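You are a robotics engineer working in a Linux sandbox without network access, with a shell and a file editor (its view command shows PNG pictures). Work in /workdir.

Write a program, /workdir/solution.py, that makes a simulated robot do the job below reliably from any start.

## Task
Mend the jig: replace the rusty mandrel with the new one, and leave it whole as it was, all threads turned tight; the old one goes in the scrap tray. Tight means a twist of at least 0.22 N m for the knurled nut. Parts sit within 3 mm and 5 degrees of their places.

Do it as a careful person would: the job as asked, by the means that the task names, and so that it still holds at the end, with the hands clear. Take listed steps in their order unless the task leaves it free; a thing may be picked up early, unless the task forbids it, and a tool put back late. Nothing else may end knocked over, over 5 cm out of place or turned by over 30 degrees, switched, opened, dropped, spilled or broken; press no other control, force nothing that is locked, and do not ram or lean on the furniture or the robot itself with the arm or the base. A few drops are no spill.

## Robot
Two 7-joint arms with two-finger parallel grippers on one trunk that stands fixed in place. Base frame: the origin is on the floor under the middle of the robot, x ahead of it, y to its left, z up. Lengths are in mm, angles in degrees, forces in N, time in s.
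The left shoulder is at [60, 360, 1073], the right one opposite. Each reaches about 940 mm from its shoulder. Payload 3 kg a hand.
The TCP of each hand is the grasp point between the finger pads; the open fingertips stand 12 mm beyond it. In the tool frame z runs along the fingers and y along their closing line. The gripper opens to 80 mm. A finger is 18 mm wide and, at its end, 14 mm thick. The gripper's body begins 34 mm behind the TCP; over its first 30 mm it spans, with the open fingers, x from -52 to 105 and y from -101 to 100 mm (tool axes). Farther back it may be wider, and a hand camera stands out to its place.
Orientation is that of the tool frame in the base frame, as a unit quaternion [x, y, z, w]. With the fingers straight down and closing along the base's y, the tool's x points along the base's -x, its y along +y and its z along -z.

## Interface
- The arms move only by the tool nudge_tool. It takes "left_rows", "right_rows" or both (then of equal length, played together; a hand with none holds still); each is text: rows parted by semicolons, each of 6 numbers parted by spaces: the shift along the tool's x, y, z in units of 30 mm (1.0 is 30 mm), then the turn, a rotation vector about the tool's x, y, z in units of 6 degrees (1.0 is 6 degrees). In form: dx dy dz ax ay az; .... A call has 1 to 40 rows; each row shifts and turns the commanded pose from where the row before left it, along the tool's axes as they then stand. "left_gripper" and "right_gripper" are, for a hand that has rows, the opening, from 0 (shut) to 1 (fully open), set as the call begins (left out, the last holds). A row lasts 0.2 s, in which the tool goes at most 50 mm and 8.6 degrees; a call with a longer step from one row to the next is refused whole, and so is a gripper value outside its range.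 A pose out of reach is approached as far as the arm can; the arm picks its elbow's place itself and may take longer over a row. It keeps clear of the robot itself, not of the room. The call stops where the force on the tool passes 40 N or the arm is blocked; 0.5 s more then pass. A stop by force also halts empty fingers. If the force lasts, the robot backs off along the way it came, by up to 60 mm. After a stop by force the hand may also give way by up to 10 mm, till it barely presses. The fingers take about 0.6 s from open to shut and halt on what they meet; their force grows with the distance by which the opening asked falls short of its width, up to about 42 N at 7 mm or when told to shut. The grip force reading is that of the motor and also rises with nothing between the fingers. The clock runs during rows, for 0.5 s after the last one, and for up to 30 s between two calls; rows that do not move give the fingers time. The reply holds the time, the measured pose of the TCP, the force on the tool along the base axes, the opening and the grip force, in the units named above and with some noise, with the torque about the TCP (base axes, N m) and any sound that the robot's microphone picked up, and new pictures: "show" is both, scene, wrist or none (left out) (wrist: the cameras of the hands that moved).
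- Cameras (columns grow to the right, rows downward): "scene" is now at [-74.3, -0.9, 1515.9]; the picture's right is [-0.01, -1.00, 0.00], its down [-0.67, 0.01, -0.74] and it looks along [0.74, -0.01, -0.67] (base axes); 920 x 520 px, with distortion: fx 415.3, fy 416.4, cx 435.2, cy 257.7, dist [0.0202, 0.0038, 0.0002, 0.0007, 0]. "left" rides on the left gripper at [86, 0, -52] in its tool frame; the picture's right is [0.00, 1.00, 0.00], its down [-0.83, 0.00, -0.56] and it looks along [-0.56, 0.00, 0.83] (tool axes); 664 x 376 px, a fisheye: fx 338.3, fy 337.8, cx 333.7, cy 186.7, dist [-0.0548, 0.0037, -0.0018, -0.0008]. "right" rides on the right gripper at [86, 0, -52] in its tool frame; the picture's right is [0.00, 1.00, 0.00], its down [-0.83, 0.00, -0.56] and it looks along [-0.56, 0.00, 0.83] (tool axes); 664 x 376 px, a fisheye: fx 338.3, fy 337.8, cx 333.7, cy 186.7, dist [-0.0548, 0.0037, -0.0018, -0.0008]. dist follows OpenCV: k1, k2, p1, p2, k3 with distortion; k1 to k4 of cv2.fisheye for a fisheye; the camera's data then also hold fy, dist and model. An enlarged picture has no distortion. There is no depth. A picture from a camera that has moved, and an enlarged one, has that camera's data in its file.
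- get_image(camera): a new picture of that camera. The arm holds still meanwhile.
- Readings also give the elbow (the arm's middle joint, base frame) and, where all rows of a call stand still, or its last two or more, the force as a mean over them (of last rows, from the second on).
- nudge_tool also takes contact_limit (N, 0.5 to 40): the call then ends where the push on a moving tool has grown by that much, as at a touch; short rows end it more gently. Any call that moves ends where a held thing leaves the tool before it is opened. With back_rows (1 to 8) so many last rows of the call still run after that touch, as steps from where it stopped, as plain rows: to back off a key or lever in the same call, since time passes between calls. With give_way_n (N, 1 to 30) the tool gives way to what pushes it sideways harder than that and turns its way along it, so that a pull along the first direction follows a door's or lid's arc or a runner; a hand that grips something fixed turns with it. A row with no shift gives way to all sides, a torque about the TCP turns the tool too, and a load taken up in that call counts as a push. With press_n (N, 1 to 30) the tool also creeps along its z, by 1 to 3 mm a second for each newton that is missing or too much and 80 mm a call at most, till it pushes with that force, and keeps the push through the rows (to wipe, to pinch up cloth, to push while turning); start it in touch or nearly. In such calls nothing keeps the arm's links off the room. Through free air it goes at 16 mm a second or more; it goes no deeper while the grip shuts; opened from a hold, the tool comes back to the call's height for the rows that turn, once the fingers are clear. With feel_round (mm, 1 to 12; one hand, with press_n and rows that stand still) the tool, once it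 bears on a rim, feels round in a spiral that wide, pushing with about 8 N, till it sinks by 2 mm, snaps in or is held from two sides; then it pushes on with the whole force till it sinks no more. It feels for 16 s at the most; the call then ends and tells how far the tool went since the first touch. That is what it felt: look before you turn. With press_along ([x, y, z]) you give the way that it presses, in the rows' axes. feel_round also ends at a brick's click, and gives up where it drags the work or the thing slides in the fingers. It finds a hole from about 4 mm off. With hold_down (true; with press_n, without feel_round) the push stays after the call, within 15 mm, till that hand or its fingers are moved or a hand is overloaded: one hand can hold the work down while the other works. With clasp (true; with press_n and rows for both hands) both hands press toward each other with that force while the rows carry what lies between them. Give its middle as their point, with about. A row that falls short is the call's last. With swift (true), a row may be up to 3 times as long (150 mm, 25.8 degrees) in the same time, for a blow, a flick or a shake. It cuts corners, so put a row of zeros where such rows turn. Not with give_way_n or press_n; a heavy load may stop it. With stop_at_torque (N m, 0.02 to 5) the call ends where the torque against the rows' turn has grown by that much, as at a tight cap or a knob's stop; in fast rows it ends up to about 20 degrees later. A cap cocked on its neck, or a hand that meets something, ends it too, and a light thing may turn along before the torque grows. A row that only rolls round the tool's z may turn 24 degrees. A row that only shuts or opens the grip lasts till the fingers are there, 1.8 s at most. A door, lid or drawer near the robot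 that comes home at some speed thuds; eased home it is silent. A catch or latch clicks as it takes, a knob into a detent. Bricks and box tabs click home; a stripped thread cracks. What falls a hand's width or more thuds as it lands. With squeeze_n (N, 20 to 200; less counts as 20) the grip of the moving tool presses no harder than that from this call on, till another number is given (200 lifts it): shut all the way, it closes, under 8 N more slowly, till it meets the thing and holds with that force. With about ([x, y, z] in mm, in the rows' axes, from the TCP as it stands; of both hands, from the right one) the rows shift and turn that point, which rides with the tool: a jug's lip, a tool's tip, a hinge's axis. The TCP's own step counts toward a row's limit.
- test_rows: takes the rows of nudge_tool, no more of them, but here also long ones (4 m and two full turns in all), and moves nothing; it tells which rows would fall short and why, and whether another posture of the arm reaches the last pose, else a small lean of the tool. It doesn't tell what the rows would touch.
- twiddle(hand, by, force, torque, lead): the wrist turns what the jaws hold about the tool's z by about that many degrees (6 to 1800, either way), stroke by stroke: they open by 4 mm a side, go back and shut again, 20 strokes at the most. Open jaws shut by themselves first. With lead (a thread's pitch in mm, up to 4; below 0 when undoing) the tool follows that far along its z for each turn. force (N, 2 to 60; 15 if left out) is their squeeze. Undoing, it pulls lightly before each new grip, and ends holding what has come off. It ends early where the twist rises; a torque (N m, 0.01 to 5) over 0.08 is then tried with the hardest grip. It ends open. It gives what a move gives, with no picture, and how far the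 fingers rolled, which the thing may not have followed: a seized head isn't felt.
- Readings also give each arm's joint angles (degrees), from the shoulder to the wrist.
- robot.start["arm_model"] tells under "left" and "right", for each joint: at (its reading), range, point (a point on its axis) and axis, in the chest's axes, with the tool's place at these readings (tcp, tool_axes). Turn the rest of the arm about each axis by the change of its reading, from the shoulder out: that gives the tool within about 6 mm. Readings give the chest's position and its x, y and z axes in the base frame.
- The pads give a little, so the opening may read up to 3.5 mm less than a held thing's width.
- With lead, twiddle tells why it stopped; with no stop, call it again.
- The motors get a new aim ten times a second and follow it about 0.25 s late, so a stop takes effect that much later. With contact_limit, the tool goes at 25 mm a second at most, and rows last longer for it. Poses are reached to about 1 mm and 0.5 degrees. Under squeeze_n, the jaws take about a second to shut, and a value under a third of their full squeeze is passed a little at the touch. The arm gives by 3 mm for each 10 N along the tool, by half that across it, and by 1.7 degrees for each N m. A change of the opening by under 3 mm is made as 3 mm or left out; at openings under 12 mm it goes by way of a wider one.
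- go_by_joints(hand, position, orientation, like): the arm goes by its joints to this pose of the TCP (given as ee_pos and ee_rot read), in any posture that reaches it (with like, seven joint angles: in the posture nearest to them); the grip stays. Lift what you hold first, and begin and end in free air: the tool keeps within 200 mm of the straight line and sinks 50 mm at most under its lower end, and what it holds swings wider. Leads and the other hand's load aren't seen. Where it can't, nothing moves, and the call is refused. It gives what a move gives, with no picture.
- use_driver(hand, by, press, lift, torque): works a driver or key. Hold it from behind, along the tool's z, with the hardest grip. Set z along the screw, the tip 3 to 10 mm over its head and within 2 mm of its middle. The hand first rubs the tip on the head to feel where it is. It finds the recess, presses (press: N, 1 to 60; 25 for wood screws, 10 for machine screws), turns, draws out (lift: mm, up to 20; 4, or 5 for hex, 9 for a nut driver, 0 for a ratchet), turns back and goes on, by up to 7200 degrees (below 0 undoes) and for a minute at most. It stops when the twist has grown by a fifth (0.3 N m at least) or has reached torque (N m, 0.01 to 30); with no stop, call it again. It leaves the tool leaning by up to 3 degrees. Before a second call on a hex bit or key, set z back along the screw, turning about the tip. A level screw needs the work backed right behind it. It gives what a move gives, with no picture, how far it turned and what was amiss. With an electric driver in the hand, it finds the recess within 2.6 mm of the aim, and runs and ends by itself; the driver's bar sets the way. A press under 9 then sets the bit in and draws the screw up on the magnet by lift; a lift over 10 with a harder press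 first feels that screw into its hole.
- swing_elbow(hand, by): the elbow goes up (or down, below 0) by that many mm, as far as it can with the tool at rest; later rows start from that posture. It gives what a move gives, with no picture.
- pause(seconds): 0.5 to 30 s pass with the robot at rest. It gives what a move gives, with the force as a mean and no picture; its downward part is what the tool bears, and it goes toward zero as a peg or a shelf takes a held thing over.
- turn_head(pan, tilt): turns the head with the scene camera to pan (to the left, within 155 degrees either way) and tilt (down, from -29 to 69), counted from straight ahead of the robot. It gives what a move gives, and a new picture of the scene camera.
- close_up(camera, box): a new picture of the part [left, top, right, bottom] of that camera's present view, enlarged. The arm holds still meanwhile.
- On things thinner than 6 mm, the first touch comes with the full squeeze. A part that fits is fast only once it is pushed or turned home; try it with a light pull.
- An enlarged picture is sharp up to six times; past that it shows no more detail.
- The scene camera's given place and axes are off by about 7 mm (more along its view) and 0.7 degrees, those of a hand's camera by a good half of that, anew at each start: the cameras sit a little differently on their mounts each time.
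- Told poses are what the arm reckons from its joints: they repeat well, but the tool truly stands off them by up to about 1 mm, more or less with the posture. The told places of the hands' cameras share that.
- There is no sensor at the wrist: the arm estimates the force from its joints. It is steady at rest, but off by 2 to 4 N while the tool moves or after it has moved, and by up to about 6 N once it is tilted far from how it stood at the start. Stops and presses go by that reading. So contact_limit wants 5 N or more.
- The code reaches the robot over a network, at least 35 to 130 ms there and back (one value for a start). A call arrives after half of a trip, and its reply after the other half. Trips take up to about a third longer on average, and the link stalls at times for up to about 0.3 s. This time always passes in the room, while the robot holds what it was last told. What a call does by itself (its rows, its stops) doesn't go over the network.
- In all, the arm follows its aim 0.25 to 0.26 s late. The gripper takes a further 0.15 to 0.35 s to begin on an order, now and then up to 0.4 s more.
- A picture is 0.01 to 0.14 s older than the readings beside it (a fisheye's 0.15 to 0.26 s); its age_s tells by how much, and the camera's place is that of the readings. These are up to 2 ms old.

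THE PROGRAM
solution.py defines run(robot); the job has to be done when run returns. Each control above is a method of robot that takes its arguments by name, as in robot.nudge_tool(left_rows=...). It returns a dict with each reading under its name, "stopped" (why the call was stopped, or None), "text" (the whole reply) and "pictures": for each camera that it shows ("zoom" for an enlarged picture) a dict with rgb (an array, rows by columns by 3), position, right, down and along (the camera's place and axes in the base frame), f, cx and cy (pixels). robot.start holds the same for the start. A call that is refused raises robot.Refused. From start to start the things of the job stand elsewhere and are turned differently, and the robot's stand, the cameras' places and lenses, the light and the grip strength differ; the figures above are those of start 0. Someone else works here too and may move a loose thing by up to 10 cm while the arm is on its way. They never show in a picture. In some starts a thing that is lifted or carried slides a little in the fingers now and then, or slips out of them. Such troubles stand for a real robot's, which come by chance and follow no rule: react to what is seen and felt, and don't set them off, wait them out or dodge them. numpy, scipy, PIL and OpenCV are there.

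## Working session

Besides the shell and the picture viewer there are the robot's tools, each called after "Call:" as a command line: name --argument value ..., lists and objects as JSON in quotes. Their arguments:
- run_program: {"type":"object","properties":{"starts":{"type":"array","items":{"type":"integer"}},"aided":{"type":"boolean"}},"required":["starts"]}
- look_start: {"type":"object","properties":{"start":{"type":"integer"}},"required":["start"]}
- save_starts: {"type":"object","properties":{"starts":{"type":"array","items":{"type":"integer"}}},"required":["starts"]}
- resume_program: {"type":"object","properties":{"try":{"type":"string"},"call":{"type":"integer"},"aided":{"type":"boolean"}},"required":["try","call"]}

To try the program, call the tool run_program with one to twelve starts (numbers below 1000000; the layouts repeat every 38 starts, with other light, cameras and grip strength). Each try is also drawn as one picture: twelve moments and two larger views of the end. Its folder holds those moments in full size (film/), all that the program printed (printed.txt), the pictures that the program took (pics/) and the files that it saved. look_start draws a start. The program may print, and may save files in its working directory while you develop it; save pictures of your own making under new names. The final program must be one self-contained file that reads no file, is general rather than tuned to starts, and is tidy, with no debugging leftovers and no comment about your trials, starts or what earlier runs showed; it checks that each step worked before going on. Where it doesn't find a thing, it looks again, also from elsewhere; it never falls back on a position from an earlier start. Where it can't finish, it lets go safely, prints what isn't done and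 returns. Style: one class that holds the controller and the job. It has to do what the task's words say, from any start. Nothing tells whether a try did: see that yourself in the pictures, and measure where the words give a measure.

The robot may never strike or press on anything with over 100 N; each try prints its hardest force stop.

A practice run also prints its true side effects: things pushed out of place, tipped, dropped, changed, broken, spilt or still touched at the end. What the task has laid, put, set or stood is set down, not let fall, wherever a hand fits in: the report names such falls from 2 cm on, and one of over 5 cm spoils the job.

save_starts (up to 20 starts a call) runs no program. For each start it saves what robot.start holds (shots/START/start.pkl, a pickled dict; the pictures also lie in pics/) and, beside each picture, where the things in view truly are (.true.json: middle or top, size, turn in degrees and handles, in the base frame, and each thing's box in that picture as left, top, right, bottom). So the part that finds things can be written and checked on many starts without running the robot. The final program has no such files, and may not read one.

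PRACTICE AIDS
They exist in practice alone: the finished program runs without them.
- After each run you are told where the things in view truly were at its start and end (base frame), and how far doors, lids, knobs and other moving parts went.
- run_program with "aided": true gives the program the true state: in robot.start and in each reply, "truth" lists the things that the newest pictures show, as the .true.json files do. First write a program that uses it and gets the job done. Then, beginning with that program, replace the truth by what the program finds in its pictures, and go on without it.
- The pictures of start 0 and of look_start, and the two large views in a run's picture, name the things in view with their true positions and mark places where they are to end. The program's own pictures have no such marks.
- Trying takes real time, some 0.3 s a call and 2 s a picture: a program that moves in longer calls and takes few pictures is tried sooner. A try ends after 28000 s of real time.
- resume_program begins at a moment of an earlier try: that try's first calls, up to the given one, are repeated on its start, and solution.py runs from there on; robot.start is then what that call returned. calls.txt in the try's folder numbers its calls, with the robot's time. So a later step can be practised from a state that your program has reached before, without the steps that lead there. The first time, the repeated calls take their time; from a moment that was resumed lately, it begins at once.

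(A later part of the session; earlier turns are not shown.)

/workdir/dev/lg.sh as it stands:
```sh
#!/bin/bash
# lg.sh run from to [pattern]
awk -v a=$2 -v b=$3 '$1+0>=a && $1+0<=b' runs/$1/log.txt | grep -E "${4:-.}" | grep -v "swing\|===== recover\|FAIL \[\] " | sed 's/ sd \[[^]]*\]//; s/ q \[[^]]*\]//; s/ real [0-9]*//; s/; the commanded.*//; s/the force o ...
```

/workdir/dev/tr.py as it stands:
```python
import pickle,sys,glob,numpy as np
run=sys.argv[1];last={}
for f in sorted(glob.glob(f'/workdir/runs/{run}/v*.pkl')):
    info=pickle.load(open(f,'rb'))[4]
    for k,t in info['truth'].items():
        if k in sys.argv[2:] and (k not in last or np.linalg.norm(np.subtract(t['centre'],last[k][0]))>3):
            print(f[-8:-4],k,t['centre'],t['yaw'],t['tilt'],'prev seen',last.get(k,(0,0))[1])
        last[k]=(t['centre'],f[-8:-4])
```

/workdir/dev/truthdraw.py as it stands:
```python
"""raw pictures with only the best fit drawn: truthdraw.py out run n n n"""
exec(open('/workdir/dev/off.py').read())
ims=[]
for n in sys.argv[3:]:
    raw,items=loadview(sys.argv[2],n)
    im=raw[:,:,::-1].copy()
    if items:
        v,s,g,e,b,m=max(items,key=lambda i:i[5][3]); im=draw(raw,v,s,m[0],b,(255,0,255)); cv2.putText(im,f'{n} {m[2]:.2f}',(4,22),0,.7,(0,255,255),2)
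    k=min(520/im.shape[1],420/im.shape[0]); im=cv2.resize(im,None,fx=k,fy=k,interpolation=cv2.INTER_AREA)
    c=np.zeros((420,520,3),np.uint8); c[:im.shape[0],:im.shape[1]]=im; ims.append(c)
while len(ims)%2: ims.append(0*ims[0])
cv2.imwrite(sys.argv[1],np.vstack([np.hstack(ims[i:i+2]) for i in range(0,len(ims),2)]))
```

View /tmp/m.jpg

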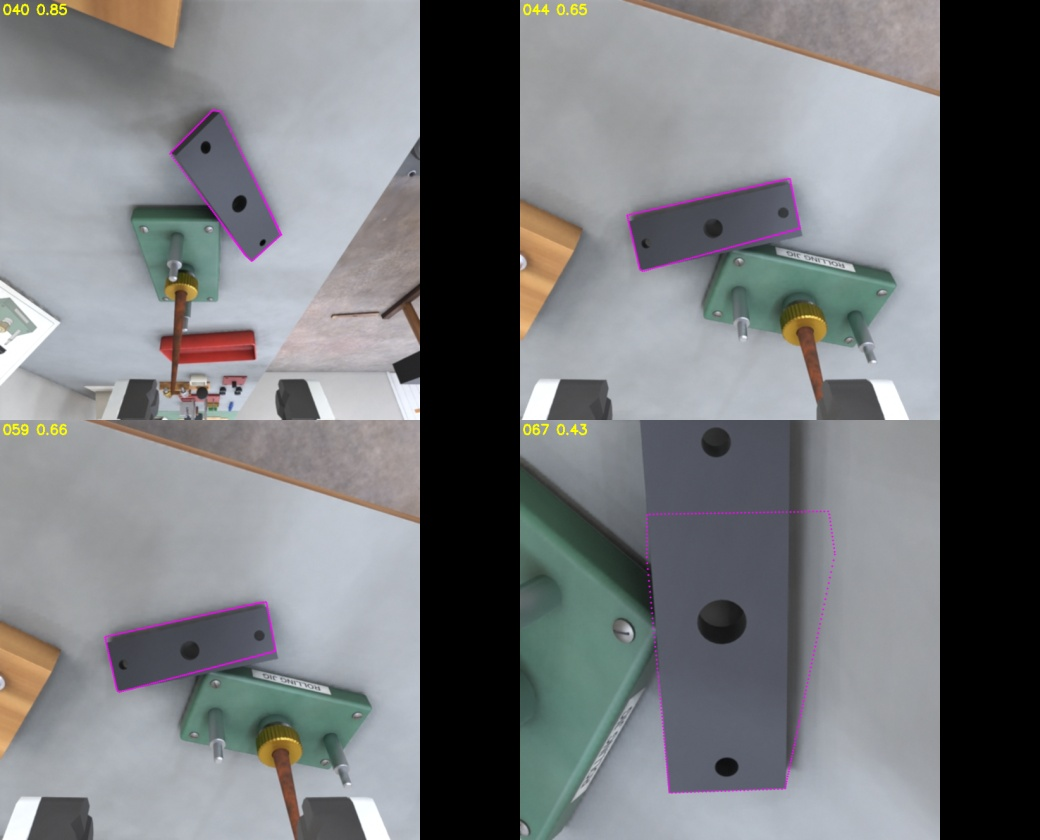

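```bash
cd /workdir; n=$(grep "INJECT new" runs/041_start69/log.txt | awk '{print $1}'); dev/lg.sh 041_start69 $n 400 "locate new OK|plan_|TROU|INJ|contact_l|press" | cut -c1-200 | sed 's/OK \[[^]]*\]/OK/' | head -40; python dev/tr.py 041_start69 new
```

```text
194 436.9 INJECT new 4
196 440.5 TROUBLE the new mandrel slipped out of the fingers
207 467.4 locate new OK [617. -198.7 737.1] tilt 79.1 yaw -160.6 moved [116.8 161.5] err [0. -0.7 0.1] true yaw -79.0 tilt 80
211 512.5 locate new OK [615.9 -199.5 741.1] tilt 78.0 yaw -170.1 moved [4.1 2.1] err [-1.1 -1.5 4.1] true yaw -79.0 tilt 80
211 512.5 plan_pick new (47, 'right', [0], 'z[-12 -2 -99] x[-98 -15 12]'
215 534.7 locate new OK [617.5 -197.7 738.7] tilt 78.4 yaw -159.9 moved [3.4 2.3] err [0.5 0.3 1.7] true yaw -79.0 tilt 80
215 534.7 plan_pick new None 0.7s
215 534.7 plan_pick new None 0.4s
221 545.7 nudge l 18 {'contact_limit': 5} -> [585.8 -203. 754. ] w 0.0 F [-0.8 1.5 0.5] stopped in row 18 (left hand): TOUCH
222 550.0 nudge l 30 {'press_n': 8} -> [703.3 -172.9 746.9] w 0.0 F [-1.2 1.6 6.8]
224 558.7 TROUBLE no hand can take the new mandrel
229 565.2 locate new OK [689.6 -210.8 725.4] tilt 94.0 yaw 97.5 moved [74.4 32.1] 
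235 589.6 locate new OK [690.9 -212.3 727.5] tilt 91.0 yaw -21.7 moved [2.9 9.3] 
235 589.6 plan_pick new None 0.9s
235 589.6 plan_pick new None 0.5s
239 618.7 nudge r 18 {'contact_limit': 5} -> [717.3 -193.3 750. ] w 0.0 F [-1.1 0.6 0.8] stopped in row 12 (right hand): TOUCH
240 621.8 nudge r 15 {'press_n': 8} -> [732. -135.3 744.1] w 0.0 F [-0.9 0. 1.5]
241 626.7 TROUBLE no hand can take the new mandrel
257 709.2 locate new OK [703. -174. 726.5] tilt 92.3 yaw 27.9 moved [40.2 16.5] err [2. -1. 0.5] true yaw 110.0 tilt 94
261 720.8 locate new OK [706.1 -173.1 726.2] tilt 92.6 yaw 96.9 moved [3.2 11.2] err [5.1 -0.1 0.2] true yaw 110.0 tilt 94
261 720.8 plan_pick new (30, 'right', [0], 'z[15 -4 -99] x[-93 -34 -13]'
265 745.2 locate new OK [702.5 -173.1 725.9] tilt 92.9 yaw -45.8 moved [3.6 1.5] err [1.5 -0.1 -0.1] true yaw 110.0 tilt 94
265 745.2 plan_pick new (19, 'right', [0], 'z[16 -4 -99] x[-93 -34 -14]'
270 750.7 locate new OK [700.9 -172.7 726.7] tilt 92.5 yaw -24.9 moved [1.9 2.6] err [-0.1 0.3 0.7] true yaw 110.0 tilt 94
272 751.9 nudge r 15 {'contact_limit': 8} -> [691.8 -175. 746.4] w 29.9 F [0.2 0.1 -0.8] stopped in row 14 (right hand): TOUCH
274 756.1 nudge r 5 {'contact_limit': 11} -> [691.9 -174.8 746.1] w 30.1 F [-1. 0.5 -0.7] stopped in row 4 (right hand): TOUCH
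275 758.3 TROUBLE something is in the way of the grip on the new mandrel
278 763.8 plan_pick new (33, 'right', [0], 'z[15 -4 -99] x[-93 -34 -13]'
282 767.9 locate new OK [700.5 -173.6 727. ] tilt 92.5 yaw -39.0 moved [1. 1.] err [-0.5 -0.6 1. ] true yaw 110.0 tilt 94
282 767.9 plan_pick new (34, 'right', [2], 'z[14 5 -99] x[-93 -33 -15]'
287 773.4 locate new OK [700.9 -172.6 726.9] tilt 92.3 yaw 37.8 moved [1.1 0.8] err [-0.1 0.4 0.9] true yaw 110.0 tilt 94
289 774.6 nudge r 15 {'contact_limit': 8} -> [716.2 -167.8 745.1] w 29.9 F [-0.7 0.5 1. ] stopped in row 14 (right hand): TOUCH
291 778.7 nudge r 5 {'contact_limit': 11} -> [715.9 -167.4 745.2] w 29.9 F [0.6 1.7 1.2] stopped in row 5 (right hand): TOUCH
292 780.9 TROUBLE something is in the way of the grip on the new mandrel
295 786.4 plan_pick new (40, 'right', [0], 'z[15 -4 -99] x[-93 -34 -13]'
299 790.9 locate new OK [701. -173.5 726.9] tilt 92.2 yaw -47.6 moved [0.9 0.3] 
299 790.9 plan_pick new (75, 'right', [2], 'z[11 13 -99] x[-94 -32 -14]'
304 797.2 locate new OK [700.9 -172.7 727.3] tilt 92.0 yaw 89.1 moved [0.9 0.4] 
306 798.4 nudge r 16 {'contact_limit': 8} -> [716.7 -167.8 743.8] w 29.9 F [-0.9 1.3 0.9] stopped in row 16 (right hand): TOUCH
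308 803.0 nudge r 4 {'contact_limit': 11} -> [716.2 -167.9 743.8] w 29.9 F [-1.7 -0.7 0.7] stopped in row 4 (right hand): TOUCH
v008 new [656.0, -238.0, 798.0] -99.0 0 prev seen 0
v201 new [617.0, -198.0, 737.0] -79.0 80 prev seen v188
v246 new [701.0, -173.0, 726.0] 110.0 94 prev seen v215
```

```bash
cd /workdir; n=$(grep "INJECT new" runs/041_start70/log.txt | awk '{print $1}'); dev/lg.sh 041_start70 $n 400 "locate new OK|plan_|TROU|INJ|contact_l|press|====" | cut -c1-200 | sed 's/OK \[[^]]*\]/OK/' | head -14; echo; dev/lg.sh 041_start70 250 400 "plan_|TROU|INJ|contact_l|press|====" | tail -7 | cut -c1-150; echo; dev/lg.sh 041_start72 0 400 "plan_|TROU|INJ|====|go_by|REF" | cut -c1-170 | sed -n '18,50p'
```

```text
187 477.4 INJECT new 9
189 482.4 TROUBLE the new mandrel slipped out of the fingers
190 485.0 ===== find_lost
192 486.1 locate new OK [750.6 -135.2 805.2] tilt 0.4 yaw 2.1 moved [68.9 42.8] err [-1.4 -0.2 -0.8] true yaw -72.0 tilt 0
202 527.6 locate new OK [779.6 -140.3 784.7] tilt 10.2 yaw -0.8 moved [35.9 10.7] err [27.6 -5.3 -21.3] true yaw -72.0 tilt 0
206 568.0 locate new OK [880.3 -74. 736.6] tilt 98.1 yaw 75.9 moved [129.8 116.1] err [128.3 61. -69.4] true yaw -72.0 tilt 0
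206 568.0 ===== fit_mandrel
206 568.0 plan_pick new None 0.2s
206 568.0 plan_pick new None 0.2s
206 568.0 TROUBLE no hand can take the new mandrel
207 588.1 ===== find_lost
209 589.3 locate new OK [897.5 50.1 726.5] tilt 93.1 yaw -92.8 moved [125.7 176.8] err [145.5 185.1 -79.5] true yaw -72.0 tilt 0
219 630.4 locate new OK [780.1 -140.4 784.6] tilt 10.9 yaw -0.7 moved [231.2 115.2] err [28.1 -5.4 -21.4] true yaw -72.0 tilt 0
223 671.4 locate new OK [881.6 -74.2 735.3] tilt 96.4 yaw 81.7 moved [130.8 116.4] err [129.6 60.8 -70.7] true yaw -72.0 tilt 0

270 947.5 plan_pick new None 0.2s
270 947.5 TROUBLE no hand can take the new mandrel
271 965.7 ===== []('lay',)
273 968.8 plan_held nut None 0.0s
273 968.8 plan_held nut (-11, 76
275 972.0 TROUBLE the knurled nut slipped out of the fingers
275 972.0 ===== []('park', 'SIDES')

 63 140.0 go_by l 1 -> [586.5 -38.6 1019.8] w 50.7 F [1.3 0.6 1.2]
 98 224.3 INJECT nut 11
100 228.8 TROUBLE the knurled nut slipped out of the fingers
101 231.5 ===== find_lost
103 232.6 ===== take_nut_off
127 267.1 plan_held nut (19, 29
129 274.5 ===== ['old']('lay',)
129 274.5 plan_pick old (29, 'right', [0], 'z[98 -17 -8] x[8 -2 100]'
136 286.7 plan_pick old (29, 'right', [0], 'z[98 -17 -9] x[9 -1 100]'
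145 302.2 plan_held old (-11, 41
148 305.9 go_by r 1 -> [670.8 -115.9 1019.9] w 8.2 F [1.7 -1.6 -1.2]
149 308.2 go_by r 1 -> [603. 15.5 1019.9] w 8.2 F [0.7 1.2 1.3]
150 310.5 TROUBLE the right arm can't reach its goal
151 313.2 ===== ['old']('lay',)
151 313.2 plan_held old (-8, 53
155 318.7 plan_held old (7, 34
158 323.8 go_by r 1 -> [602.9 15.7 1019.8] w 8.2 F [1.9 1.4 -0.1]
159 325.0 TROUBLE the right arm can't reach its goal
160 327.7 ===== ['old']('lay',)
160 327.7 plan_held old (-1, 54
163 329.9 go_by r 1 -> [597.8 22.4 1019.7] w 8.2 F [0.1 1.5 2.2]
164 330.8 TROUBLE the right arm can't reach its goal
165 333.5 ===== ['old']('lay',)
165 333.5 plan_held old (2, 59
168 335.8 go_by r 1 -> [567.9 61.9 1019.5] w 8.2 F [0.5 0.9 -0.1]
169 338.0 TROUBLE the right arm can't reach its goal
170 340.7 ===== ['old']('lay',)
170 340.7 plan_held old (18, 62
173 342.8 go_by r 1 -> [573.4 54.5 1019.5] w 8.2 F [0.1 1.6 2.5]
174 344.0 TROUBLE the right arm can't reach its goal
175 346.7 ===== ['old']('lay',)
175 346.7 plan_held old (11, 55
179 352.4 plan_held old (51, 42
```

```bash
cd /workdir; python dev/truthdraw.py /tmp/m.jpg 041_start70 192 202 206 209; dev/lg.sh 041_start70 190 206 "locate" | cut -c1-120; W=260 dev/lg.sh 041_start72 145 150;  grep "plan_held old" runs/041_start72/log.txt | cut -c1-200
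```

```text
192 486.1 locate new FAIL [0.0] [752.0, -135.0, 806.0]
192 486.1 locate new OK [0.82, 0.51, 0.53, 0.38, 0.51, 0.44, 0.81, 0.51, 0.5, 0.53, 0.54, 0.44] [750.6 -135.2 805.2] til
196 507.1 locate new FAIL [0.0] [752.0, -135.0, 806.0]
196 507.1 locate new FAIL [0.45, 0.43, 0.47, 0.56, 0.8, 0.59, 0.47, 0.43, 0.51, 0.55, 0.79, 0.59] [752.0, -135.0, 806.0]
200 527.6 locate new FAIL [0.0] [752.0, -135.0, 806.0]
200 527.6 locate new FAIL [0.4, 0.44, 0.51, 0.51, 0.44, 0.45, 0.39, 0.52, 0.56, 0.6, 0.52, 0.47] [752.0, -135.0, 806.0]
201 527.6 locate new FAIL [0.0] [752.0, -135.0, 806.0]
201 527.6 locate new FAIL [0.5, 0.43, 0.51, 0.5, 0.46, 0.43, 0.51, 0.47, 0.52, 0.49, 0.5, 0.53] [752.0, -135.0, 806.0]
202 527.6 locate new FAIL [0.0] [752.0, -135.0, 806.0]
202 527.6 locate new OK [0.44, 0.43, 0.53, 0.72, 0.57, 0.36, 0.52, 0.37, 0.54, 0.74, 0.65, 0.38] [779.6 -140.3 784.7] ti
206 568.0 locate new FAIL [0.0] [752.0, -135.0, 806.0]
206 568.0 locate new OK [0.65, 0.53, 0.48, 0.49, 0.55, 0.56, 0.67, 0.66, 0.54, 0.5, 0.56, 0.63] [880.3 -74. 736.6] tilt 
145 300.8 nudge r 4 -> [732. -81.5 855.6] w 8.2 F [4.1 -2.3 -0.5]
145 302.2 plan_held old (-11, 41
147 302.2 nudge r 13 -> [669.9 -106.6 1019.5] w 8.2 F [2.3 -1.9 1. ]
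148 305.9 go_by r 1 -> [670.8 -115.9 1019.9] w 8.2 F [1.7 -1.6 -1.2]
149 308.2 go_by r 1 -> [603. 15.5 1019.9] w 8.2 F [0.7 1.2 1.3]
150 310.5 TROUBLE the right arm can't reach its goal
145  302.2 plan_held old (-11, 41, array([667.9,  60. , 734.8]), 'z[-15   0 -99] x[ 99   0 -15]', array([  15,   73,   32,   59,  -29,   63, -136])) 0.6s
151  313.2 plan_held old (-8, 53, array([667.9,  44. , 734.8]), 'z[-15   0 -99] x[ 99   0 -15]', array([  27,   65,    9,   65,   -4,   58, -146])) 0.2s
155  318.7 plan_held old (7, 34, array([667. ,  60.2, 734.9]), 'z[-17   0 -99] x[ 99   1 -17]', array([  29,   68,    8,   59,   -3,   61, -147])) 0.4s
160  327.7 plan_held old (-1, 54, array([651. ,  60.2, 734.9]), 'z[-17   0 -99] x[ 99   1 -17]', array([  31,   64,    5,   66,    1,   58, -148])) 0.4s
165  333.5 plan_held old (2, 59, array([615.4, 101.6, 734.9]), 'z[ -8  14 -99] x[ 50 -85 -17]', array([ 40,  58,  -3,  80,  18,  42, -95])) 0.4s
170  340.7 plan_held old (18, 62, array([632.9, 102.8, 734.9]), 'z[-12  12 -99] x[ 70 -69 -17]', array([  36,   62,    2,   71,   11,   48, -106])) 0.7s
175  346.7 plan_held old (11, 55, array([639.9,  69.4, 734.9]), 'z[  8  14 -99] x[-49 -86 -17]', array([ 45,  56, -10,  87,  24,  30, -40])) 0.5s
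179  352.4 plan_held old (51, 42, array([651.2,  56.8, 735.3]), 'z[-22   6 -97] x[ 94 -26 -23]', array([  28,   65,    8,   66,    3,   59, -134])) 0.3s
363  752.1 plan_held old (23, 7, array([817.2, 182.4, 737.4]), 'z[   1    0 -100] x[-99  17  -1]', array([  8,  72,   9,  54, -11,  55,   7])) 0.3s
367  757.3 plan_held old (34, 0, array([827.8, 178.9, 741.9]), 'z[   1    0 -100] x[-98  18  -1]', array([11, 75,  4, 46, -5, 58,  5])) 0.1s
```

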